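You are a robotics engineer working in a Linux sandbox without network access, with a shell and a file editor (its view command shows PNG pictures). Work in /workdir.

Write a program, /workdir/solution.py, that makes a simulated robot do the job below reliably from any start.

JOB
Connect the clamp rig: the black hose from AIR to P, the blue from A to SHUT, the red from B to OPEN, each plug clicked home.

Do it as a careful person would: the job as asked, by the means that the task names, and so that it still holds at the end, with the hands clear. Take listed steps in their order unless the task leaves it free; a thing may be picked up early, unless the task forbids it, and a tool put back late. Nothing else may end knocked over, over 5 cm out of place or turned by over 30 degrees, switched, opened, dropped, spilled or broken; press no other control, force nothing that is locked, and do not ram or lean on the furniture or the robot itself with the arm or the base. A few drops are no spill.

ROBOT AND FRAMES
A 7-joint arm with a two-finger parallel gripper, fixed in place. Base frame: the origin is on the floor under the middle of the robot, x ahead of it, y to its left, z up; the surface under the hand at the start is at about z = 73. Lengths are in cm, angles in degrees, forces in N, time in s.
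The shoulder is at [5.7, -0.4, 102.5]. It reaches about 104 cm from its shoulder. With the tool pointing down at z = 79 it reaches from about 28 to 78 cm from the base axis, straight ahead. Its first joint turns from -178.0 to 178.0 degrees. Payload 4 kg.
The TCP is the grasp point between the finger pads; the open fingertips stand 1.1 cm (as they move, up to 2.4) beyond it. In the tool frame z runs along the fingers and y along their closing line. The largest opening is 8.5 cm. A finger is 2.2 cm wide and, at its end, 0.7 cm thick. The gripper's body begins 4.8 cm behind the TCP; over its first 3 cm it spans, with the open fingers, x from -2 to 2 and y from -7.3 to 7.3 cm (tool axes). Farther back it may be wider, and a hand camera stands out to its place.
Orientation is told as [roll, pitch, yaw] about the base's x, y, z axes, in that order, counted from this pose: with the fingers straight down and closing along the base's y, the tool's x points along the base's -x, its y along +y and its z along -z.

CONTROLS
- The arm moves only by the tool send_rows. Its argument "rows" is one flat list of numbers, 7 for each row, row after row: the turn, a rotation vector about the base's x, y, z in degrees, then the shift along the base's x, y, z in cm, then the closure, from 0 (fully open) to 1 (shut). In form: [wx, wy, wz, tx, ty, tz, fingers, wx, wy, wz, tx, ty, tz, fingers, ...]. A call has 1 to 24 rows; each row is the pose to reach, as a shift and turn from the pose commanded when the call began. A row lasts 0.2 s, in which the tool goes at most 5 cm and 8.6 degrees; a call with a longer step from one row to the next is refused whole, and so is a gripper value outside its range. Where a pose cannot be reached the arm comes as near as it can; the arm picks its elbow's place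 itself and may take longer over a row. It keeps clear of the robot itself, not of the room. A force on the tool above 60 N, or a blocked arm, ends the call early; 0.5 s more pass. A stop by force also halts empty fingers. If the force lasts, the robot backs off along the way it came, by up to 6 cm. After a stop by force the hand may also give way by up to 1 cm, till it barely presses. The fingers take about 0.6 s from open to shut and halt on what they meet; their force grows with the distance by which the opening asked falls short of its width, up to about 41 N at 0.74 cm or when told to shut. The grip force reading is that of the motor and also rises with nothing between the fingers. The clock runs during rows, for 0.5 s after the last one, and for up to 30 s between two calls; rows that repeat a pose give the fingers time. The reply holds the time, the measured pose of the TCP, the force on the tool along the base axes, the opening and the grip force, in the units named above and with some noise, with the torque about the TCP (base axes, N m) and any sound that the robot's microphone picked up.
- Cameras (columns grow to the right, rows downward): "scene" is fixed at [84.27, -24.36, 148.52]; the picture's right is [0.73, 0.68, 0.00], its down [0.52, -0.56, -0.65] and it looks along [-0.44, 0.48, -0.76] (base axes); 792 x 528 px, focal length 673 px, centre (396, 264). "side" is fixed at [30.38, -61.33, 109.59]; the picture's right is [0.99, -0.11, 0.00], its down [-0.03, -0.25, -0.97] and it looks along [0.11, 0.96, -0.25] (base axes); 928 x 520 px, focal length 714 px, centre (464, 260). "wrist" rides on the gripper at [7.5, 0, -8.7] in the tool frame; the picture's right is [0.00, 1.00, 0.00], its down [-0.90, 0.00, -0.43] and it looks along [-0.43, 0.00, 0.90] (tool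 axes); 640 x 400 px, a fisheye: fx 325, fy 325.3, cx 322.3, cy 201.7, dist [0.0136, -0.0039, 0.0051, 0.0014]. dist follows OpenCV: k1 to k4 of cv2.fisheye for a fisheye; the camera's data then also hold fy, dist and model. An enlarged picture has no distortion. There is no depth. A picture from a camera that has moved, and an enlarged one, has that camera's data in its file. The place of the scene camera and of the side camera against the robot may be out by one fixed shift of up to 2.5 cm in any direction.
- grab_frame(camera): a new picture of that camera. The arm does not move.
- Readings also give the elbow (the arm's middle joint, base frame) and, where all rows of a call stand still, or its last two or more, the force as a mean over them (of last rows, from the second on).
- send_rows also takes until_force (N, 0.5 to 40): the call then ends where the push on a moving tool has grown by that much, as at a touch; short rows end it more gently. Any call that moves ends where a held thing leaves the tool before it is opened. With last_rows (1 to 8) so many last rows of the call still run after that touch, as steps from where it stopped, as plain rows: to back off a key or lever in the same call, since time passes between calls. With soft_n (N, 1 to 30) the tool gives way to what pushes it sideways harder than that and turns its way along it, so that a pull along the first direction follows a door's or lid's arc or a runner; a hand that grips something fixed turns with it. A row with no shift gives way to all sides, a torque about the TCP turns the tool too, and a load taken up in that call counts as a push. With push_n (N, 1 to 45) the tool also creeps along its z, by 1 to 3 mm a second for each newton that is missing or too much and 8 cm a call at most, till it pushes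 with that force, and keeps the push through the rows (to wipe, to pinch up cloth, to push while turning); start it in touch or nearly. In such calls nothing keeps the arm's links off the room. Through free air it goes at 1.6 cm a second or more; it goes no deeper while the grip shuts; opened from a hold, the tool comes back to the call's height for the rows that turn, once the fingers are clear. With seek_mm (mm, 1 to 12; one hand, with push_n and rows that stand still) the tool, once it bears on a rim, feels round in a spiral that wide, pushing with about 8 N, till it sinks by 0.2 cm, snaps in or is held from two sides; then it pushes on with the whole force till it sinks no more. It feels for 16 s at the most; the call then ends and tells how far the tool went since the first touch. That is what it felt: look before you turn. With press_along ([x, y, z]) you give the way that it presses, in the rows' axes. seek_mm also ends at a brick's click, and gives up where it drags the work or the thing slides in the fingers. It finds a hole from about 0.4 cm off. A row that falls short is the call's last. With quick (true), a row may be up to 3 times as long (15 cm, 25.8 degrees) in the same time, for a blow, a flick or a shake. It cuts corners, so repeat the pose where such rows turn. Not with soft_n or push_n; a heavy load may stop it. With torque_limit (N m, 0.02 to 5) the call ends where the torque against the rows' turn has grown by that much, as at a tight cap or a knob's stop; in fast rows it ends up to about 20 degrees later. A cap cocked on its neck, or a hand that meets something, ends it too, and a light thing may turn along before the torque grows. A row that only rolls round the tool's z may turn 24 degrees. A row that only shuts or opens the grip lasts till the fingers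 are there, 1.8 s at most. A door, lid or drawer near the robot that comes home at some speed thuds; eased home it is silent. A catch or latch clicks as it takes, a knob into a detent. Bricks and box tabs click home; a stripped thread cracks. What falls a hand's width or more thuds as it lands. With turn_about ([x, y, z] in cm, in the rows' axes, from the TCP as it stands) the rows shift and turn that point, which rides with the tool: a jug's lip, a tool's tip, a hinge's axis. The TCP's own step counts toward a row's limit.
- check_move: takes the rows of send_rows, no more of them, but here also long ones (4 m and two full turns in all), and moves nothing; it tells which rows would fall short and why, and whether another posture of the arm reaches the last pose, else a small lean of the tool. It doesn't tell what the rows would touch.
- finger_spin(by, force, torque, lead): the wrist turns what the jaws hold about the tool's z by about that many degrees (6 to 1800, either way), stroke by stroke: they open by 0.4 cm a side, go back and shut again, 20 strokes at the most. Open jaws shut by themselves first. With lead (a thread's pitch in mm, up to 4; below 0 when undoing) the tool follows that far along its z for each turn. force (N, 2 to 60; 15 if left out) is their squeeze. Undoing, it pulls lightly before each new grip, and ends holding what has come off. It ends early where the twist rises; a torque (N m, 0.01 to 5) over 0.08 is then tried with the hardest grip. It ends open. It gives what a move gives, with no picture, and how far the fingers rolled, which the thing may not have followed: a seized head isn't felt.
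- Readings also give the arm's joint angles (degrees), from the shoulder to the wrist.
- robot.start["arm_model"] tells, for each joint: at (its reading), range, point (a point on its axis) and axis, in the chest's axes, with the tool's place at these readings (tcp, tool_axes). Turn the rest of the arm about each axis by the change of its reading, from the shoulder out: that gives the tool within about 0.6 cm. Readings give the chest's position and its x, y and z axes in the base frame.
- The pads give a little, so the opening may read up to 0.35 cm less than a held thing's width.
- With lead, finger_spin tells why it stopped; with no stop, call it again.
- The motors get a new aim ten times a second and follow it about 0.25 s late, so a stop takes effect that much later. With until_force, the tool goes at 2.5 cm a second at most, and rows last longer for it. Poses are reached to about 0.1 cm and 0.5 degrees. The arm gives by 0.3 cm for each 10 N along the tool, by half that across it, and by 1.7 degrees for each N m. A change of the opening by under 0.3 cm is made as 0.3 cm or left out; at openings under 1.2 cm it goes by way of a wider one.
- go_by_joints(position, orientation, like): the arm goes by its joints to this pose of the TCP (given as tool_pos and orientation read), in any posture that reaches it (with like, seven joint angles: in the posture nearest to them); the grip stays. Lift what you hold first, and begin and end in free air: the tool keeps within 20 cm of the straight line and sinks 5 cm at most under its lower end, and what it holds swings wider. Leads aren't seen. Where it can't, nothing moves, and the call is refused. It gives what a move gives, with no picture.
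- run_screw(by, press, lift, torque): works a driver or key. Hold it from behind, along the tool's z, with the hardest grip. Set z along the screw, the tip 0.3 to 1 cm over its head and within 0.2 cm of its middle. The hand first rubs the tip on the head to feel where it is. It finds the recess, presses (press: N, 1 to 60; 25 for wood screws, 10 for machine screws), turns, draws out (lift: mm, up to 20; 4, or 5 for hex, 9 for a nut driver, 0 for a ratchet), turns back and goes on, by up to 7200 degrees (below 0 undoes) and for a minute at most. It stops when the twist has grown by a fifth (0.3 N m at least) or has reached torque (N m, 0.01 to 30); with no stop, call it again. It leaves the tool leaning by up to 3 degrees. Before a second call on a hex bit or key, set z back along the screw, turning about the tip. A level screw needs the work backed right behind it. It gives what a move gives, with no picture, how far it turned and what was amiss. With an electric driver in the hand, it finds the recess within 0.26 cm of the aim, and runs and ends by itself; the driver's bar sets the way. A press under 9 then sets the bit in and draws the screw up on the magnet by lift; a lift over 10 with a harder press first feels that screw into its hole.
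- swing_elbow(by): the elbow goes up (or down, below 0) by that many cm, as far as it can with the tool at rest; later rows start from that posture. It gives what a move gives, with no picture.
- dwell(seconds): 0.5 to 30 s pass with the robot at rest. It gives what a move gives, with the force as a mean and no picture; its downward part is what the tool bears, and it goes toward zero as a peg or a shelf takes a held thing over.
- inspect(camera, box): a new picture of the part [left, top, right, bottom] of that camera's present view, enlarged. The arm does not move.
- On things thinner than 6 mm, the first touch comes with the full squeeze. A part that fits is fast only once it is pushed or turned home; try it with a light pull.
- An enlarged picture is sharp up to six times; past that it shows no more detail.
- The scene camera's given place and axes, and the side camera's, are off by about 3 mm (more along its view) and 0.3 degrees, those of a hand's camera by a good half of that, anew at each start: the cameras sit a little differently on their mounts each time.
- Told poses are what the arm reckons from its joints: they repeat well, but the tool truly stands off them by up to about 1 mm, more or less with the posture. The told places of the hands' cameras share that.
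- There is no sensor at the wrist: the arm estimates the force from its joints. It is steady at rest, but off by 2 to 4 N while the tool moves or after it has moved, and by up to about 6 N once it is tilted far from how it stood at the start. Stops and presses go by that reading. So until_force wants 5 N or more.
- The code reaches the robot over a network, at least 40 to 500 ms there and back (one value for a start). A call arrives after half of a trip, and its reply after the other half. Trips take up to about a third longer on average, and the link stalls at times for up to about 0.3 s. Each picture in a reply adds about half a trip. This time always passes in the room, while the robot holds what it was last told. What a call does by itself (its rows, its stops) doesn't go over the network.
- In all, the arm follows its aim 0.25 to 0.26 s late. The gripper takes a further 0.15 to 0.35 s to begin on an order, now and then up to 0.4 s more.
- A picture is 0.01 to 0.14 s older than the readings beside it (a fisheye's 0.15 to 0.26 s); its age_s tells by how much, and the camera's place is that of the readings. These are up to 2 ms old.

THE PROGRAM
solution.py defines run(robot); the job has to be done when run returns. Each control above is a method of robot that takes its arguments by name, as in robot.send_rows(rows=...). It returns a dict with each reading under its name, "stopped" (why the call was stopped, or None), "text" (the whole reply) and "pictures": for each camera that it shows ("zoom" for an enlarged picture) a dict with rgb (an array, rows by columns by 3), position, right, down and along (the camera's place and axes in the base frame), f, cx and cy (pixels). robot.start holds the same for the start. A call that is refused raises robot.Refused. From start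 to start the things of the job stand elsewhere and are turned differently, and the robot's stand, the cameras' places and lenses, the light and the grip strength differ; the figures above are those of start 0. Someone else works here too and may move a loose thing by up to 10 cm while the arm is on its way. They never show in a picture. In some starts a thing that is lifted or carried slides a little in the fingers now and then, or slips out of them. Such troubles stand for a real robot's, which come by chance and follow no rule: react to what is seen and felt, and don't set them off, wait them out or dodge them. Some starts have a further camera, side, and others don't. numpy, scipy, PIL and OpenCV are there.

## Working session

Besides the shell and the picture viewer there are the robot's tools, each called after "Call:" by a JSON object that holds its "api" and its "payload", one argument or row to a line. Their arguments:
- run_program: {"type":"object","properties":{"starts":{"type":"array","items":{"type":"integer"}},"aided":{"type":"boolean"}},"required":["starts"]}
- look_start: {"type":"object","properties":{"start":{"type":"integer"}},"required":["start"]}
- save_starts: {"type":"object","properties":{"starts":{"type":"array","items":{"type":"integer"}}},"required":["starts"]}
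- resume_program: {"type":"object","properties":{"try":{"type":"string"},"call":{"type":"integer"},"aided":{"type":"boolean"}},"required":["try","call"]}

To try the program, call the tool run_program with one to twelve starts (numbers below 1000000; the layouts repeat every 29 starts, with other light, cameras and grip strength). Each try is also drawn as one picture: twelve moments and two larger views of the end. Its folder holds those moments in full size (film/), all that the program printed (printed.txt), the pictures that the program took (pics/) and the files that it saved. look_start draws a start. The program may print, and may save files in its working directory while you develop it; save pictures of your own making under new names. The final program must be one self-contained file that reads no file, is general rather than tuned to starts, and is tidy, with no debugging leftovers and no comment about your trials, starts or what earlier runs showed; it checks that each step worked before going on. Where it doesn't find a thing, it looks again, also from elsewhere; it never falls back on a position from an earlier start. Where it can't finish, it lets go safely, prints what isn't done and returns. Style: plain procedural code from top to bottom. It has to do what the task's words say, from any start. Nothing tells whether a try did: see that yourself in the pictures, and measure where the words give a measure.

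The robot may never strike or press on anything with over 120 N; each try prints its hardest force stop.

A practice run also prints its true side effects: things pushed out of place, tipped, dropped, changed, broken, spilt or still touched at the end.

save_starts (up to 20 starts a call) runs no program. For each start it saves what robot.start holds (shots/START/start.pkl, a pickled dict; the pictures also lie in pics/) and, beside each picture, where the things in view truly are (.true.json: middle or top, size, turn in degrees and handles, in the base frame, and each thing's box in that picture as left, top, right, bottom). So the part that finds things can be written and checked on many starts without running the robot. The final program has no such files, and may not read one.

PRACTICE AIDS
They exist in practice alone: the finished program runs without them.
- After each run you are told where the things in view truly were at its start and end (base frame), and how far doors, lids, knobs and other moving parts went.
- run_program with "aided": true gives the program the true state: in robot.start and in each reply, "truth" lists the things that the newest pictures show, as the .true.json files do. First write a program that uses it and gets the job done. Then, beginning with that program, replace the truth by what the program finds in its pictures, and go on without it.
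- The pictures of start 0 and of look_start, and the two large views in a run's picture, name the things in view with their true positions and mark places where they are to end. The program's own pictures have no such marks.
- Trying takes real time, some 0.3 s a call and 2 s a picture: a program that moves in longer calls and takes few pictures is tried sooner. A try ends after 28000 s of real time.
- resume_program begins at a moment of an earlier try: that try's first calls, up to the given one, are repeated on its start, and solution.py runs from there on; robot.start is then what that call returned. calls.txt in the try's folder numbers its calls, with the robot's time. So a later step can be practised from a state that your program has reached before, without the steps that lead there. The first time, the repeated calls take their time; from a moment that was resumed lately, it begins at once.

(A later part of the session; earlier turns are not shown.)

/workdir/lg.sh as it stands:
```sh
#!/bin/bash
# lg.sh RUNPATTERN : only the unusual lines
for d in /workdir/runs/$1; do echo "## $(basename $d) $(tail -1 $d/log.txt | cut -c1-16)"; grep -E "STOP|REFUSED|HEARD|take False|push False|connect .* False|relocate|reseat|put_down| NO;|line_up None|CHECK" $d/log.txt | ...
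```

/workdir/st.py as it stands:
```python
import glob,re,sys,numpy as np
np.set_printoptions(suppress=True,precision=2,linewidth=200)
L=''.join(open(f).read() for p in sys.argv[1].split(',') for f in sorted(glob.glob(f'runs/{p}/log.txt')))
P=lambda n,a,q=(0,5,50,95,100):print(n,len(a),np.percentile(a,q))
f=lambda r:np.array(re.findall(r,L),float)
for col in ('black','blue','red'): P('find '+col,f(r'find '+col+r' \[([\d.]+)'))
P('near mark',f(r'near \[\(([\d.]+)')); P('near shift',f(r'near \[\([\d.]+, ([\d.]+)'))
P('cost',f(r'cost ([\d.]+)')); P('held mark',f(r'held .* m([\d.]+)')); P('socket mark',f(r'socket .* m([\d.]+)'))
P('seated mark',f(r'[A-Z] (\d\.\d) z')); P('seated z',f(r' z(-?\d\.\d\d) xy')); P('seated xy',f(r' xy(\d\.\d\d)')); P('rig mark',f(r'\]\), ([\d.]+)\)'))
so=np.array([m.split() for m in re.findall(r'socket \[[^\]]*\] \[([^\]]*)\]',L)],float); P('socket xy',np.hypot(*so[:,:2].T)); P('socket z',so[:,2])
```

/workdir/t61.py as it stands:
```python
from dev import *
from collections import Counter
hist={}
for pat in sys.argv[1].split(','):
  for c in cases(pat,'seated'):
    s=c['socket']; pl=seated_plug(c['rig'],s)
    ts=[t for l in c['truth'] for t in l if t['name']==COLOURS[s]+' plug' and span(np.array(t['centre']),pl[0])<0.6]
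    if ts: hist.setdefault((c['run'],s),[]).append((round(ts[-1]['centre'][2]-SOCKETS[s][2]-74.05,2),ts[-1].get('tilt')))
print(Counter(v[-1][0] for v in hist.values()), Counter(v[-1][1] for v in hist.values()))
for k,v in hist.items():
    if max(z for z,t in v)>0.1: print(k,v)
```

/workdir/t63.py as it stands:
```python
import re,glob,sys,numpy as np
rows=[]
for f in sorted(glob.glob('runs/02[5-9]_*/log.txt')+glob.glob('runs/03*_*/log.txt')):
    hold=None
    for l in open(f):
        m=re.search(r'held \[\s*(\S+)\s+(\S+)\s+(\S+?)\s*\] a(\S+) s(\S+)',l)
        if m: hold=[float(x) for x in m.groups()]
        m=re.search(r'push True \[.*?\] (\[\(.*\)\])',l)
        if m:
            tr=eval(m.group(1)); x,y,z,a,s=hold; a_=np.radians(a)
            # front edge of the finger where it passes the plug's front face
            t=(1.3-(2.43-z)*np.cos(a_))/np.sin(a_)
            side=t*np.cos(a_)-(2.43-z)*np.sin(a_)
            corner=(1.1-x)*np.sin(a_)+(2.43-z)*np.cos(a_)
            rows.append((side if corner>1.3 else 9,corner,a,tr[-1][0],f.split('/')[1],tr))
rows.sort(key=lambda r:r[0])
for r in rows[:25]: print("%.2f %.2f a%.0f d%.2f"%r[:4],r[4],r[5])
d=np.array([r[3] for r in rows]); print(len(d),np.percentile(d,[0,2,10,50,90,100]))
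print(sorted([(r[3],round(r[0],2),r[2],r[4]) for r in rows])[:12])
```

Call:
{"api": "run_program", "payload": {
  "starts": [311,295,308,291,313,307,296,292,316,309,312,298],
  "aided": true
}}

```text
start 311: the program ran to its end; ended at 525 s after 309 calls; force stops 0; side effects: none; picture: runs/032_start311/film.png
truly, at the start (base frame, cm): black hose middle [33.0, 27.8, 73.5]; black plug middle [39.3, 36.5, 73.9], turned -35.0 degrees; black plug middle [42.2, 33.2, 73.7], turned -48.0 degrees; blue hose middle [40.8, 45.1, 73.5]; blue plug middle [35.2, 35.9, 73.9], turned 149.0 degrees; blue plug middle [32.1, 38.9, 73.7], turned 137.0 degrees; red hose middle [33.8, 52.2, 73.5]; red plug middle [30.5, 42.0, 73.9], turned 163.0 degrees; red plug middle [26.9, 44.2, 73.7], turned 151.0 degrees
truly, at the end (base frame, cm): black hose middle [56.4, 26.0, 90.1]; black plug middle [55.6, 30.4, 80.1], turned 127.0 degrees; black plug middle [55.9, 22.0, 80.1], turned 150.0 degrees; blue hose middle [60.2, 24.8, 89.4]; blue plug middle [58.4, 17.9, 80.1], turned 160.0 degrees; blue plug middle [63.9, 28.4, 80.7], turned 31.0 degrees; red hose middle [64.7, 17.4, 89.7]; red plug middle [61.0, 13.9, 80.1], turned 158.0 degrees; red plug middle [68.6, 20.8, 80.7], turned -135.0 degrees; clamp rig middle [61.6, 22.3, 76.6], turned -58.0 degrees
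All six plugs are clicked home.

start 295: the program ran to its end; ended at 572 s after 335 calls; force stops 0; side effects: none; picture: runs/032_start295/film.png
truly, at the start (base frame, cm): black hose middle [36.6, 26.4, 73.5]; black plug middle [41.9, 35.7, 73.9], turned -28.0 degrees; black plug middle [45.1, 32.8, 73.7], turned -41.0 degrees; blue hose middle [40.8, 45.1, 73.5]; blue plug middle [35.2, 36.0, 73.9], turned 149.0 degrees; blue plug middle [32.1, 38.9, 73.7], turned 137.0 degrees; red hose middle [32.7, 50.1, 73.5]; red plug middle [28.5, 40.2, 73.9], turned 158.0 degrees; red plug middle [25.0, 42.7, 73.7], turned 146.0 degrees
truly, at the end (base frame, cm): black hose middle [58.8, 21.8, 90.2]; black plug middle [58.4, 26.7, 80.1], turned 127.0 degrees; black plug middle [57.6, 18.3, 80.1], turned -167.0 degrees; blue hose middle [62.2, 20.6, 89.4]; blue plug middle [59.6, 14.0, 80.1], turned 158.0 degrees; blue plug middle [66.3, 23.7, 80.7], turned 3.0 degrees; red hose middle [65.6, 12.9, 89.7]; red plug middle [61.5, 9.6, 80.1], turned 158.0 degrees; red plug middle [70.0, 15.5, 80.7], turned -135.0 degrees; clamp rig middle [63.2, 17.9, 76.6], turned -65.0 degrees
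All six plugs are clicked home.

start 308: the program ran to its end; ended at 573 s after 304 calls; force stops 0; side effects: none; picture: runs/032_start308/film.png
truly, at the start (base frame, cm): black hose middle [36.9, 30.0, 73.5]; black plug middle [47.2, 32.9, 73.9], turned -73.0 degrees; black plug middle [47.5, 28.7, 73.7], turned -85.0 degrees; blue hose middle [50.7, 38.0, 73.5]; blue plug middle [40.3, 35.6, 73.9], turned 104.0 degrees; blue plug middle [40.2, 39.9, 73.7], turned 92.0 degrees; red hose middle [51.6, 45.8, 73.5]; red plug middle [41.3, 43.0, 73.9], turned 106.0 degrees; red plug middle [41.1, 47.3, 73.7], turned 94.0 degrees
truly, at the end (base frame, cm): black hose middle [47.0, 9.8, 90.3]; black plug middle [47.4, 14.4, 80.1], turned 136.0 degrees; black plug middle [45.3, 6.3, 80.1], turned 174.0 degrees; blue hose middle [50.3, 7.7, 89.4]; blue plug middle [46.5, 1.7, 80.1], turned 159.0 degrees; blue plug middle [54.8, 10.2, 80.7], turned -37.0 degrees; red hose middle [52.4, -0.2, 89.7]; red plug middle [47.8, -2.9, 80.1], turned 149.0 degrees; red plug middle [57.1, 1.6, 80.6], turned -147.0 degrees; clamp rig middle [50.8, 5.0, 76.6], turned -75.0 degrees
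All six plugs are clicked home.

start 291: the program ran to its end; ended at 594 s after 310 calls; force stops 0; side effects: none; picture: runs/032_start291/film.png
truly, at the start (base frame, cm): black hose middle [42.2, 30.7, 73.5]; black plug middle [43.8, 41.2, 73.9], turned -8.0 degrees; black plug middle [47.9, 39.6, 73.7], turned -20.0 degrees; blue hose middle [40.8, 45.2, 73.5]; blue plug middle [35.2, 36.0, 73.9], turned 149.0 degrees; blue plug middle [32.1, 39.0, 73.7], turned 137.0 degrees; red hose middle [34.3, 51.3, 73.5]; red plug middle [29.8, 41.6, 73.9], turned 156.0 degrees; red plug middle [26.4, 44.2, 73.7], turned 144.0 degrees; clamp rig middle [63.4, 17.7, 76.6], turned -68.0 degrees
truly, at the end (base frame, cm): black hose middle [59.4, 20.4, 89.5]; black plug middle [58.8, 26.6, 80.1], turned 128.0 degrees; black plug middle [57.7, 18.3, 80.1], turned 155.0 degrees; blue hose middle [62.4, 20.0, 89.2]; blue plug middle [59.6, 13.9, 80.1], turned 149.0 degrees; blue plug middle [66.6, 23.4, 80.7], turned -149.0 degrees; red hose middle [65.8, 12.6, 89.7]; red plug middle [61.4, 9.5, 80.1], turned 160.0 degrees; red plug middle [70.1, 15.1, 80.7], turned -135.0 degrees; clamp rig middle [63.4, 17.7, 76.6], turned -68.0 degrees
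All six plugs are clicked home.

start 313: the program ran to its end; ended at 764 s after 375 calls; force stops 0; side effects: none; picture: runs/032_start313/film.png
truly, at the start (base frame, cm): black hose middle [36.3, 8.4, 73.5]; black plug middle [46.1, 12.7, 73.9], turned -65.0 degrees; black plug middle [46.9, 8.5, 73.7], turned -78.0 degrees; blue hose middle [55.6, 19.3, 74.1]; blue plug middle [45.4, 15.6, 73.9], turned 113.0 degrees; blue plug middle [45.3, 20.1, 73.8], turned 104.0 degrees; red hose middle [50.2, 23.1, 73.7]; red plug middle [39.6, 24.0, 73.8], turned 81.0 degrees; red plug middle [40.7, 28.0, 73.7], turned 74.0 degrees
truly, at the end (base frame, cm): black hose middle [49.6, -8.5, 90.3]; black plug middle [49.6, -12.5, 80.1], turned 29.0 degrees; black plug middle [51.5, -4.3, 80.1], turned -39.0 degrees; blue hose middle [54.5, -10.5, 88.9]; blue plug middle [51.0, -17.1, 80.1], turned 111.0 degrees; blue plug middle [59.0, -8.4, 80.7], turned -41.0 degrees; red hose middle [57.1, -17.6, 89.5]; red plug middle [52.3, -21.7, 80.1], turned 108.0 degrees; red plug middle [61.6, -17.0, 80.7], turned -64.0 degrees; clamp rig middle [55.1, -13.7, 76.6], turned -74.0 degrees
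All six plugs are clicked home.

start 307: the program ran to its end; ended at 696 s after 379 calls; force stops 0; side effects: none; picture: runs/032_start307/film.png
truly, at the start (base frame, cm): black hose middle [36.8, 23.5, 73.5]; black plug middle [47.1, 20.4, 73.7], turned -73.0 degrees; black plug middle [45.2, 17.0, 73.7], turned -119.0 degrees; blue hose middle [45.9, 28.7, 74.6]; blue plug middle [36.4, 22.8, 73.7], turned 98.0 degrees; blue plug middle [35.2, 30.3, 73.7], turned 95.0 degrees; red hose middle [47.0, 32.5, 73.9]; red plug middle [36.5, 34.4, 73.8], turned 77.0 degrees; red plug middle [38.0, 38.2, 73.7], turned 69.0 degrees
truly, at the end (base frame, cm): black hose middle [38.7, 1.4, 90.5]; black plug middle [39.1, 5.9, 80.1], turned 93.0 degrees; black plug middle [38.7, -2.5, 80.1], turned -160.0 degrees; blue hose middle [43.4, -0.7, 89.3]; blue plug middle [47.1, 3.3, 80.7], turned 163.0 degrees; blue plug middle [40.9, -6.8, 80.1], turned -25.0 degrees; red hose middle [47.2, -7.0, 89.8]; red plug middle [51.2, -4.7, 80.7], turned 117.0 degrees; red plug middle [43.1, -11.0, 80.0], turned -41.0 degrees; clamp rig middle [44.3, -2.6, 76.6], turned -63.0 degrees
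All six plugs are clicked home.

start 296: the program ran to its end; ended at 556 s after 307 calls; force stops 0; side effects: none; picture: runs/032_start296/film.png
truly, at the start (base frame, cm): black hose middle [37.1, 29.4, 73.5]; black plug middle [41.1, 39.4, 73.9], turned -21.0 degrees; black plug middle [44.7, 36.8, 73.7], turned -35.0 degrees; blue hose middle [40.3, 45.5, 73.9]; blue plug middle [35.1, 36.1, 73.9], turned 152.0 degrees; blue plug middle [31.9, 39.1, 73.8], turned 140.0 degrees; red hose middle [38.2, 49.2, 73.8]; red plug middle [29.6, 43.0, 73.8], turned 125.0 degrees; red plug middle [27.8, 46.7, 73.7], turned 115.0 degrees
truly, at the end (base frame, cm): black hose middle [56.7, 26.6, 89.5]; black plug middle [55.4, 33.0, 80.1], turned 127.0 degrees; black plug middle [55.2, 24.6, 80.1], turned -180.0 degrees; blue hose middle [59.8, 26.8, 89.2]; blue plug middle [57.5, 20.5, 80.1], turned 156.0 degrees; blue plug middle [63.5, 30.6, 80.7], turned -143.0 degrees; red hose middle [63.5, 19.8, 89.6]; red plug middle [59.8, 16.2, 80.1], turned 155.0 degrees; red plug middle [67.9, 22.7, 80.6], turned -167.0 degrees; clamp rig middle [60.9, 24.6, 76.6], turned -61.0 degrees
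All six plugs are clicked home.

start 292: the program ran to its end; ended at 582 s after 337 calls; force stops 0; side effects: none; picture: runs/032_start292/film.png
truly, at the start (base frame, cm): black hose middle [32.8, -22.0, 73.5]; black plug middle [34.4, -32.6, 73.9], turned -172.0 degrees; black plug middle [30.2, -32.3, 73.7], turned 177.0 degrees; blue hose middle [38.2, -40.8, 73.5]; blue plug middle [35.7, -30.3, 73.9], turned 13.0 degrees; blue plug middle [39.8, -30.3, 73.7], turned 3.0 degrees; red hose middle [49.1, -37.4, 73.5]; red plug middle [43.3, -28.3, 73.9], turned 33.0 degrees; red plug middle [47.4, -26.9, 73.7], turned 21.0 degrees
truly, at the end (base frame, cm): black hose middle [11.4, -41.2, 90.1]; black plug middle [8.1, -38.6, 80.1], turned -132.0 degrees; black plug middle [14.0, -44.5, 80.1], turned 132.0 degrees; blue hose middle [6.5, -43.2, 89.5]; blue plug middle [3.5, -37.3, 80.1], turned 48.0 degrees; blue plug middle [6.6, -48.7, 80.7], turned 175.0 degrees; red hose middle [-1.1, -41.6, 89.8]; red plug middle [-1.1, -36.0, 80.1], turned 47.0 degrees; red plug middle [-2.1, -46.3, 80.7], turned 116.0 degrees; clamp rig middle [4.2, -42.6, 76.6], turned 164.0 degrees
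All six plugs are clicked home.

start 316: the program ran to its end; ended at 584 s after 306 calls; force stops 0; side effects: none; picture: runs/032_start316/film.png
truly, at the start (base frame, cm): black hose middle [32.3, 22.1, 73.6]; black plug middle [42.5, 25.2, 73.9], turned -75.0 degrees; black plug middle [42.8, 21.2, 73.7], turned -83.0 degrees; blue hose middle [45.7, 28.6, 73.6]; blue plug middle [35.3, 25.8, 73.9], turned 105.0 degrees; blue plug middle [35.2, 30.1, 73.7], turned 94.0 degrees; red hose middle [45.8, 35.0, 73.6]; red plug middle [35.1, 33.5, 73.9], turned 98.0 degrees; red plug middle [35.6, 37.6, 73.7], turned 88.0 degrees
truly, at the end (base frame, cm): black hose middle [42.2, -1.4, 90.2]; black plug middle [40.1, -5.7, 80.1], turned -37.0 degrees; black plug middle [45.5, 0.8, 80.1], turned -57.0 degrees; blue hose middle [45.3, -6.9, 89.5]; blue plug middle [39.3, -10.4, 80.1], turned 130.0 degrees; blue plug middle [50.3, -6.2, 80.7], turned -74.0 degrees; red hose middle [44.7, -14.3, 89.9]; red plug middle [38.5, -15.2, 80.1], turned 127.0 degrees; red plug middle [48.9, -15.0, 80.7], turned -101.0 degrees; clamp rig middle [44.6, -9.2, 76.6], turned -100.0 degrees
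All six plugs are clicked home.

start 309: the program ran to its end; ended at 636 s after 370 calls; force stops 0; side effects: none; picture: runs/032_start309/film.png
truly, at the start (base frame, cm): black hose middle [27.1, 26.9, 73.5]; black plug middle [32.5, 36.1, 73.9], turned -29.0 degrees; black plug middle [35.7, 33.2, 73.7], turned -42.0 degrees; blue hose middle [33.9, 44.9, 73.6]; blue plug middle [28.0, 36.0, 73.9], turned 147.0 degrees; blue plug middle [24.9, 39.0, 73.7], turned 135.0 degrees; red hose middle [30.4, 49.2, 73.6]; red plug middle [21.7, 42.9, 73.7], turned 111.0 degrees; red plug middle [20.2, 46.6, 73.7], turned 114.0 degrees; clamp rig middle [56.0, 20.1, 76.6], turned -51.0 degrees
truly, at the end (base frame, cm): black hose middle [49.1, 22.6, 90.4]; black plug middle [50.4, 19.1, 80.1], turned 64.0 degrees; black plug middle [49.1, 27.3, 80.1], turned -3.0 degrees; blue hose middle [53.2, 22.6, 88.6]; blue plug middle [53.4, 15.4, 80.1], turned 168.0 degrees; blue plug middle [57.5, 26.5, 80.7], turned -19.0 degrees; red hose middle [59.1, 15.8, 89.5]; red plug middle [63.2, 19.5, 80.7], turned -9.0 degrees; red plug middle [56.5, 11.6, 80.1], turned -48.0 degrees; clamp rig middle [56.0, 20.1, 76.6], turned -51.0 degrees
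All six plugs are clicked home.

start 312: the program ran to its end; ended at 648 s after 318 calls; force stops 0; side effects: none; picture: runs/032_start312/film.png
truly, at the start (base frame, cm): black hose middle [40.4, 29.8, 73.5]; black plug middle [51.0, 28.7, 73.7], turned -116.0 degrees; black plug middle [49.8, 24.9, 73.8], turned -90.0 degrees; blue hose middle [51.0, 31.7, 74.0]; blue plug middle [41.4, 25.3, 74.2], turned 120.0 degrees; blue plug middle [40.1, 34.8, 73.7], turned 90.0 degrees; red hose middle [52.5, 39.0, 73.5]; red plug middle [42.0, 37.8, 73.9], turned 97.0 degrees; red plug middle [42.2, 41.9, 73.7], turned 87.0 degrees; clamp rig middle [47.4, 5.3, 76.6], turned -101.0 degrees
truly, at the end (base frame, cm): black hose middle [46.0, 11.7, 90.4]; black plug middle [43.0, 8.9, 80.1], turned -58.0 degrees; black plug middle [48.5, 15.2, 80.1], turned -100.0 degrees; blue hose middle [47.7, 7.4, 89.4]; blue plug middle [42.1, 4.2, 80.1], turned 132.0 degrees; blue plug middle [53.2, 8.2, 80.7], turned -108.0 degrees; red hose middle [47.0, 0.4, 89.8]; red plug middle [41.2, -0.6, 80.1], turned 138.0 degrees; red plug middle [51.6, -0.6, 80.7], turned -111.0 degrees; clamp rig middle [47.4, 5.3, 76.6], turned -101.0 degrees
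All six plugs are clicked home.

start 298: the program ran to its end; ended at 581 s after 303 calls; force stops 0; side effects: none; picture: runs/032_start298/film.png
truly, at the start (base frame, cm): black hose middle [31.0, 18.5, 73.5]; black plug middle [41.4, 20.9, 73.9], turned -76.0 degrees; black plug middle [41.4, 16.5, 73.7], turned -89.0 degrees; blue hose middle [45.7, 28.1, 73.5]; blue plug middle [35.3, 25.6, 73.9], turned 104.0 degrees; blue plug middle [35.2, 29.9, 73.7], turned 92.0 degrees; red hose middle [43.4, 34.3, 73.7]; red plug middle [32.7, 34.1, 73.9], turned 92.0 degrees; red plug middle [33.5, 38.3, 73.7], turned 80.0 degrees; clamp rig middle [43.2, -9.4, 76.6], turned -88.0 degrees
truly, at the end (base frame, cm): black hose middle [39.0, -2.7, 90.2]; black plug middle [38.1, -6.9, 80.1], turned -21.0 degrees; black plug middle [42.0, 0.5, 80.1], turned -46.0 degrees; blue hose middle [43.2, -6.6, 89.4]; blue plug middle [38.3, -11.7, 80.1], turned 148.0 degrees; blue plug middle [48.3, -5.2, 80.7], turned -45.0 degrees; red hose middle [44.1, -13.9, 89.7]; red plug middle [38.5, -16.5, 80.1], turned 139.0 degrees; red plug middle [48.6, -14.2, 80.6], turned -81.0 degrees; clamp rig middle [43.2, -9.4, 76.6], turned -88.0 degrees
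All six plugs are clicked home.
```

```bash
cd /workdir && ./lg.sh "032_*" 220; python3 st.py "032_*"; python3 t61.py "032_*"; sed -i "s#glob.glob('runs/02\[5-9\]_\*/log.txt')+glob.glob('runs/03\*_\*/log.txt')#glob.glob('runs/'+sys.argv[1]+'/log.txt')#" t63.py; python3 t63.py "032_*" | cut -c1-200 | head -8
```

```text
## 032_start291 [309 p82 591s] c
## 032_start292 [336 p92 580s] c
[36 p14 74s] STOP out of reach [34.4, -31.3, 77.79] [1.9, -2.8, -0.4] [-49.9, 80.9, -54.6, 135.4, 114.6, 117.3, -175.5]
[36 p14 74s] take False cost 5.5 [-0.78  0.    2.03] a39.0 s0.0 side[ 0.  -0.1  1. ] L-25 w219 spin-133 arc0 land-99 near [(3.89, 0.04)] width 2.77 0.0 q[ -50   81  -55  135  115  117 -176] | true [34.4, -32.6, 73.9] y-1
[38 p14 76s] STOP out of reach [34.51, -30.82, 78.32] [3.3, -3.1, -0.3] [-49.3, 80.1, -55.9, 135.5, 112.7, 117.3, -175.1]
[40 p14 80s] put_down
[40 p14 80s] == connect AIR False cpu 8
## 032_start295 [334 p89 569s] c
[180 p50 316s] take False cost 6.8 [-0.47  0.    1.9 ] a27.0 s0.0 side[ 0.4 -0.9 -0.1] L165 w317 spin228 arc184 land2 near [(4.81, 0.19)] width 0.0 33.7 q[-34  52 -40 123 -27 -10 -89] | true [55.4, 8.8, 75.2] y160.0 t7
[183 p50 321s] put_down
[183 p50 321s] == connect SHUT False cpu 26
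[317 p86 546s] STOP  2: it sank and bears again, or is held from two sides; the commanded pose i [70.19, 13.97, 82.18] [0.4, 0.1, 0.8] [-13.3, 68.5, -23.8, 49.0, -18.4, 72.5, -71.1]
## 032_start296 [306 p82 554s] c
## 032_start298 [302 p82 578s] c
## 032_start307 [378 p102 693s] 
[238 p64 425s] put_down
[238 p64 425s] relocate
[238 p64 425s] == connect B False cpu 36
[273 p74 497s] put_down
[273 p74 497s] relocate
[273 p74 497s] == connect B False cpu 44
## 032_start308 [303 p82 570s] c
## 032_start309 [369 p104 633s] 
[265 p76 461s] put_down
[265 p76 461s] relocate
[265 p76 461s] == connect B False cpu 42
## 032_start311 [308 p82 522s] c
## 032_start312 [317 p88 645s] c
## 032_start313 [374 p102 761s] 
[39 p14 83s] STOP  8: force [47.26, 19.75, 77.09] [1.0, 1.5, 1.2] [30.0, 37.1, 3.8, 122.6, 8.7, 2.6, -16.6]
[42 p14 88s] put_down
[42 p14 88s] relocate
[42 p14 88s] == connect AIR False cpu 9
[72 p24 148s] STOP  7: force [47.07, 18.53, 76.62] [2.9, 1.7, 4.2] [45.3, 44.7, 19.7, 140.2, 2.4, -37.8, -24.0]
[72 p24 148s] take False cost 3.6 [-0.11  0.    2.37] a63.0 s0.0 side[-0.  -0.1  1. ] L-47 w190 spin226 arc0 land-116 near [(3.62, 0.11)] width 2.74 0.1 q[ 45  45  20 140   2 -38 -24] | true [48.4, 18.9, 73.9] y-72.0 t98
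[75 p24 156s] put_down
[75 p24 156s] == connect AIR False cpu 15
[258 p74 528s] STOP  6: force [59.56, -6.88, 82.76] [1.5, 0.4, -4.7] [1.4, 59.8, -19.9, 66.6, 47.7, 86.5, 37.8]
## 032_start316 [305 p82 581s] c
find black 30 [0.   1.56 4.   4.39 4.46]
find blue 25 [3.26 3.4  4.38 5.04 5.17]
find red 28 [3.07 3.53 4.55 4.98 5.14]
near mark 79 [3.62 3.87 4.86 5.21 5.65]
near shift 79 [0.01 0.03 0.08 0.19 0.26]
cost 79 [ 0.5   0.8   4.3   7.24 19.  ]
held mark 144 [ 6.    7.3   8.5   9.58 10.1 ]
socket mark 72 [0.44 0.49 0.55 0.67 0.73]
seated mark 267 [2.7 3.2 4.4 5.  5.2]
seated z 267 [-0.16 -0.05  0.04  0.22  0.41]
seated xy 267 [0.01 0.03 0.08 0.13 0.18]
rig mark 91 [0.56 0.59 0.68 0.72 0.73]
socket xy 72 [0.01 0.02 0.07 0.15 0.18]
socket z 72 [-0.05 -0.04  0.02  0.1   0.14]
Counter({0.05: 68, -0.05: 4}) Counter({1: 42, 0: 24, 2: 5, 3: 1})
0.49 1.38 a64 d1.27 032_start295 [(0.45, 6.3), (0.67, 7.5), (0.75, 10.3), (0.87, 14.5), (1.28, 12.9), (1.29, 17.5), (1.27, 9.6), (1.27, 7.7)]
0.50 1.72 a57 d1.14 032_start296 [(0.49, 4.2), (0.6, 7.9), (0.66, 11.3), (1.14, 8.4), (1.15, 11.3), (1.16, 16.0), (1.15, 10.0), (1.14, 5.4)]
0.56 1.32 a62 d1.20 032_start309 [(0.57, 7.6), (0.64, 10.2), (0.75, 14.7), (0.82, 18.0), (1.2, 17.7), (1.22, 22.8), (1.2, 12.1), (1.2, 8.4)]
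0.58 1.53 a58 d1.26 032_start312 [(0.63, 5.6), (0.75, 11.0), (0.83, 14.9), (1.27, 11.3), (1.29, 17.8), (1.27, 8.5), (1.26, 3.7)]
0.59 1.49 a59 d1.24 032_start308 [(0.59, 3.9), (0.7, 8.0), (0.83, 11.3), (1.26, 10.6), (1.26, 14.1), (1.25, 6.7), (1.24, 2.4)]
0.61 1.41 a44 d1.12 032_start296 [(0.33, 4.0), (0.53, 7.6), (0.6, 10.3), (0.7, 13.8), (1.12, 14.4), (1.13, 16.5), (1.12, 11.3), (1.12, 7.1)]
0.67 1.58 a50 d1.39 032_start316 [(0.54, 7.5), (0.77, 8.6), (0.89, 12.9), (1.32, 10.2), (1.35, 14.9), (1.41, 21.1), (1.4, 10.8), (1.39, 6.5)]
0.71 1.39 a56 d1.27 032_start309 [(0.53, 5.6), (0.65, 9.6), (0.74, 13.0), (0.8, 17.0), (1.17, 14.7), (1.29, 18.2), (1.28, 9.2), (1.27, 5.5)]
```

```bash
cd /workdir && for s in 307 309; do echo "#### $s"; grep -n -A14 "connect SHUT True" runs/032_start$s/log.txt | cut -c1-250;  grep -n -A8 "connect B False" runs/032_start$s/log.txt | cut -c1-250; done; echo; sed -n 7,32p runs/032_start313/log.txt | cut -c1-250
```

```text
#### 307
45:[203 p54 359s] == connect SHUT True cpu 28
46-[210 p57 370s] check_rig (array([ 44.39,  -2.6 ,  72.89, 297.35]), 0.67) A 4.6 z0.02 xy0.08; AIR 4.1 z0.01 xy0.11; P 4.5 z0.01 xy0.10; SHUT 4.6 z0.04 xy0.07;
47-[217 p60 378s] wall (87, 60.9)
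48-[224 p63 386s] find red [4.74, 4.74, 4.74, 4.74, 4.7, 4.7] 
49-      [38.02 34.89 73.91] y87 t98 loc[-36.   12.    0.9] | true [38.0, 35.0, 73.9] y93.0 t98 
50-      [38.35 37.84 73.71] y87 t91 loc[-38.4  13.7   0.7] | true [38.3, 38.0, 73.7] y87.0 t90
51-[232 p64 415s] take True cost 8.7 [ 3.42 -0.85  2.72] a80.0 s0.0 side[0. 0. 1.] Lnan w0 spin0 arc0 land62 near [(4.86, 0.11)] width 0.53 44.5 q[ 41  48  -2  77  -8  63 139] | true [38.3, 38.0, 73.7] y87.0 t90
52-[238 p64 425s] put_down
53-[238 p64 425s] relocate
54-[238 p64 425s] == connect B False cpu 36
55-[245 p67 441s] check_rig (array([ 44.4 ,  -2.59,  72.92, 297.3 ]), 0.67) A 4.6 z0.01 xy0.07; AIR 4.1 z-0.02 xy0.10; P 4.4 z-0.02 xy0.08; SHUT 4.7 z-0.02 xy0.07;
56-[252 p70 449s] wall (89, 58.7)
57-[259 p73 458s] find red [4.62, 4.62, 4.62, 4.62, 4.6, 4.59] 
58-      [43.19 32.16 73.79] y90 t89 loc[-31.2  15.3   0.8] | true [43.2, 32.3, 73.7] y-91.0 t88 
59-      [43.48 29.57 73.78] y87 t92 loc[-28.7  14.4   0.8] | true [43.5, 29.7, 73.7] y-92.0 t91
54:[238 p64 425s] == connect B False cpu 36
55-[245 p67 441s] check_rig (array([ 44.4 ,  -2.59,  72.92, 297.3 ]), 0.67) A 4.6 z0.01 xy0.07; AIR 4.1 z-0.02 xy0.10; P 4.4 z-0.02 xy0.08; SHUT 4.7 z-0.02 xy0.07;
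56-[252 p70 449s] wall (89, 58.7)
57-[259 p73 458s] find red [4.62, 4.62, 4.62, 4.62, 4.6, 4.59] 
58-      [43.19 32.16 73.79] y90 t89 loc[-31.2  15.3   0.8] | true [43.2, 32.3, 73.7] y-91.0 t88 
59-      [43.48 29.57 73.78] y87 t92 loc[-28.7  14.4   0.8] | true [43.5, 29.7, 73.7] y-92.0 t91
60-[267 p74 486s] take True cost 5.9 [3.42 0.   2.72] a80.0 s0.0 side[0. 0. 1.] Lnan w0 spin0 arc0 land62 near [(4.81, 0.11)] width 0.53 43.7 q[ 27  47  -8  80  -1  63 145] | true [43.5, 29.7, 73.7] y-92.0 t91
61-[273 p74 497s] put_down
62-[273 p74 497s] relocate
63:[273 p74 497s] == connect B False cpu 44
64-[280 p77 512s] check_rig (array([ 44.37,  -2.6 ,  72.89, 297.32]), 0.67) A 4.6 z0.00 xy0.05; AIR 4.1 z-0.03 xy0.10; P 4.4 z-0.01 xy0.07; SHUT 4.7 z-0.02 xy0.07;
65-[287 p80 520s] wall (89, 59.2)
66-[294 p83 529s] find red [4.66, 4.66, 4.66, 4.66, 4.66, 4.63] 
67-      [45.51 30.45 73.69] y73 t88 loc[-28.5  16.5   0.7] | true [45.5, 30.5, 73.7] y-108.0 t89 
68-      [45.33 23.45 73.71] y89 t91 loc[-22.5  13.2   0.7] | true [45.3, 23.5, 73.7] y-89.0 t91
69-[305 p84 567s] take True cost 2.8 [-0.75  0.    2.08] a45.0 s0.0 side[0. 0. 1.] L-28 w31 spin91 arc0 land-100 near [(4.95, 0.08)] width 1.39 43.5 q[ 17  69 -10  49  -9 105 156] | true [45.3, 23.5, 73.7] y-89.0 t91
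70-[310 p85 590s]   held [-0.71 -0.01  2.06] a44.8 s-0.9 m9.5 [ 42.91 -11.12  86.77] y-92 t1 | true [43.0, -11.1, 86.8] y-42.0 t1
71-[314 p87 595s]   socket [ 42.96 -11.06  79.  ] [-0.02  0.04 -0.  ] loc [ 6.91 -5.1   6.  ] m0.53
#### 309
51:[230 p66 401s] == connect SHUT True cpu 34
52-[237 p69 411s] check_rig (array([ 56.14,  20.19,  72.8 , 308.96]), 0.64) A 4.1 z0.02 xy0.10; AIR 4.6 z0.10 xy0.08; P 4.1 z-0.07 xy0.08; SHUT 4.4 z-0.00 xy0.03;
53-[244 p72 418s] wall (133, 41.1)
54-[251 p75 426s] find red [4.64, 4.64, 4.64, 4.63, 4.61, 4.61] 
55-      [32.03 36.76 73.77] y-101 t95 loc[-28.2  -8.3   0.7] | true [31.9, 36.7, 73.7] y78.0 t90 
56-      [32.47 39.02 73.79] y-110 t96 loc[-29.7  -6.5   0.8] | true [32.3, 39.0, 73.7] y69.0 t90
57-[259 p76 450s] take True cost 19.0 [3.42 0.   2.72] a80.0 s0.0 side[-0.1 -0.   1. ] Lnan w0 spin0 arc0 land51 near [(5.18, 0.1)] width 0.53 27.3 q[  77   38    9  103   16   41 -102] | true [32.3, 39.0, 73.7] y69.0 t90
58-[265 p76 461s] put_down
59-[265 p76 461s] relocate
60-[265 p76 461s] == connect B False cpu 42
61-[272 p79 472s] check_rig (array([ 56.15,  20.2 ,  72.79, 308.93]), 0.64) A 4.2 z0.03 xy0.09; AIR 4.7 z0.13 xy0.06; P 4.1 z-0.08 xy0.07; SHUT 4.6 z-0.00 xy0.03;
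62-[279 p82 479s] wall (134, 40.4)
63-[286 p85 487s] find red [4.57, 4.57, 4.57, 4.54, 4.5, 4.5] 
64-      [33.59 45.21 73.76] y-106 t95 loc[-33.8  -1.7   0.7] | true [33.5, 45.1, 73.7] y73.0 t90 
65-      [31.18 38.11 73.73] y-118 t93 loc[-29.9  -8.    0.7] | true [31.1, 38.0, 73.7] y60.0 t90
60:[265 p76 461s] == connect B False cpu 42
61-[272 p79 472s] check_rig (array([ 56.15,  20.2 ,  72.79, 308.93]), 0.64) A 4.2 z0.03 xy0.09; AIR 4.7 z0.13 xy0.06; P 4.1 z-0.08 xy0.07; SHUT 4.6 z-0.00 xy0.03;
62-[279 p82 479s] wall (134, 40.4)
63-[286 p85 487s] find red [4.57, 4.57, 4.57, 4.54, 4.5, 4.5] 
64-      [33.59 45.21 73.76] y-106 t95 loc[-33.8  -1.7   0.7] | true [33.5, 45.1, 73.7] y73.0 t90 
65-      [31.18 38.11 73.73] y-118 t93 loc[-29.9  -8.    0.7] | true [31.1, 38.0, 73.7] y60.0 t90
66-[297 p86 516s] take True cost 6.5 [-0.11  0.    2.37] a63.0 s0.0 side[-0.1 -0.1  1. ] L-19 w256 spin-54 arc0 land-91 near [(5.25, 0.07)] width 1.41 26.7 q[  92   47   23   93   23   46 -109] | true [33.5, 45.1, 73.7] y73.0 t90
67-[302 p87 529s]   held [-0.24  0.1   2.42] a57.3 s0.4 m8.4 [56.45 11.76 86.75] y24 t6 | true [56.5, 11.7, 86.8] y-48.0 t5
68-[306 p89 533s]   socket [56.46 11.58 79.02] [-0.07 -0.01  0.02] loc [ 6.91 -5.16  6.02] m0.55

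[21 p10 44s] wall (87, 50.9)
[28 p13 54s] find black [4.04, 4.04, 4.03, 3.99, 3.98, 2.22] 
      [46.95  8.48 73.75] y-77 t92 loc[-23.6  -1.7   0.7] | true [46.9, 8.5, 73.7] y-78.0 t90 
      [46.1  12.64 73.87] y-70 t98 loc[-27.8  -1.3   0.8] | true [46.1, 12.7, 73.9] y-65.0 t98
[36 p14 77s] take True cost 2.2 [-0.08  0.45  2.1 ] a80.0 s0.0 side[ 0.  -0.1  1. ] Lnan w0 spin0 arc0 land73 near [(3.85, 0.07)] width 1.37 42.7 q[ 15  26  -4 129  11   7  -9] | true [46.1, 12.7, 73.9] y-65.0 t98
[39 p14 83s] STOP stopped in row 8: the force on the tool changed by as much as was asked; the commanded pos [47.26, 19.75, 77.09] [1.0, 1.5, 1.2] [30.0, 37.1, 3.8, 122.6, 8.7, 2.6, -16.6]
[42 p14 88s] put_down
[42 p14 88s] relocate
[42 p14 88s] == connect AIR False cpu 9
[49 p17 98s] check_rig (array([ 55.25, -13.6 ,  73.1 , 286.97]), 0.73)
[56 p20 106s] wall (88, 50.5)
[63 p23 116s] find black [3.74, 3.74, 3.74, 3.67, 3.67, 3.65] 
      [48.41 18.91 73.94] y-76 t99 loc[-33.1   2.7   0.9] | true [48.4, 18.9, 73.9] y-72.0 t98 
      [47.4   9.11 73.83] y-106 t92 loc[-24.2  -1.1   0.8] | true [47.3, 9.1, 73.7] y-107.0 t90
[72 p24 148s] STOP stopped in row 7: the force on the tool changed by as much as was asked; the commanded pos [47.07, 18.53, 76.62] [2.9, 1.7, 4.2] [45.3, 44.7, 19.7, 140.2, 2.4, -37.8, -24.0]
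[72 p24 148s] take False cost 3.6 [-0.11  0.    2.37] a63.0 s0.0 side[-0.  -0.1  1. ] L-47 w190 spin226 arc0 land-116 near [(3.62, 0.11)] width 2.74 0.1 q[ 45  45  20 140   2 -38 -24] | true [48.4, 18.9, 73.9] y-72.0 t98
[75 p24 156s] put_down
[75 p24 156s] == connect AIR False cpu 15
[82 p27 168s] check_rig (array([ 55.23, -13.62,  73.06, 286.95]), 0.73)
[89 p30 176s] wall (88, 50.5)
[96 p33 186s] find black [3.79, 3.78, 3.76, 3.73, 3.73, 3.56] 
      [48.39 18.89 73.88] y-77 t99 loc[-33.1   2.7   0.8] | true [48.4, 18.9, 73.9] y-72.0 t98 
      [47.36  9.07 73.69] y-106 t90 loc[-24.1  -1.1   0.7] | true [47.3, 9.1, 73.7] y-107.0 t90
[107 p34 219s] take True cost 5.5 [-0.11  0.    2.37] a63.0 s0.0 side[0. 0. 1.] L163 w210 spin-254 arc0 land-90 near [(4.02, 0.1)] width 1.41 42.8 q[ 53  31  36 134  46  -1 -86] | true [47.3, 9.1, 73.7] y-107.0 t90
[112 p35 234s]   held [-0.19  0.05  2.48] a61.8 s-0.0 m8.2 [51.64 -4.44 86.84] y175 t1 | true [51.6, -4.3, 86.8] y-41.0 t2
[116 p37 239s]   socket [51.6  -4.38 79.03] [ 0.06 -0.06  0.03] loc [-9.89 -0.76  6.03] m0.53
```

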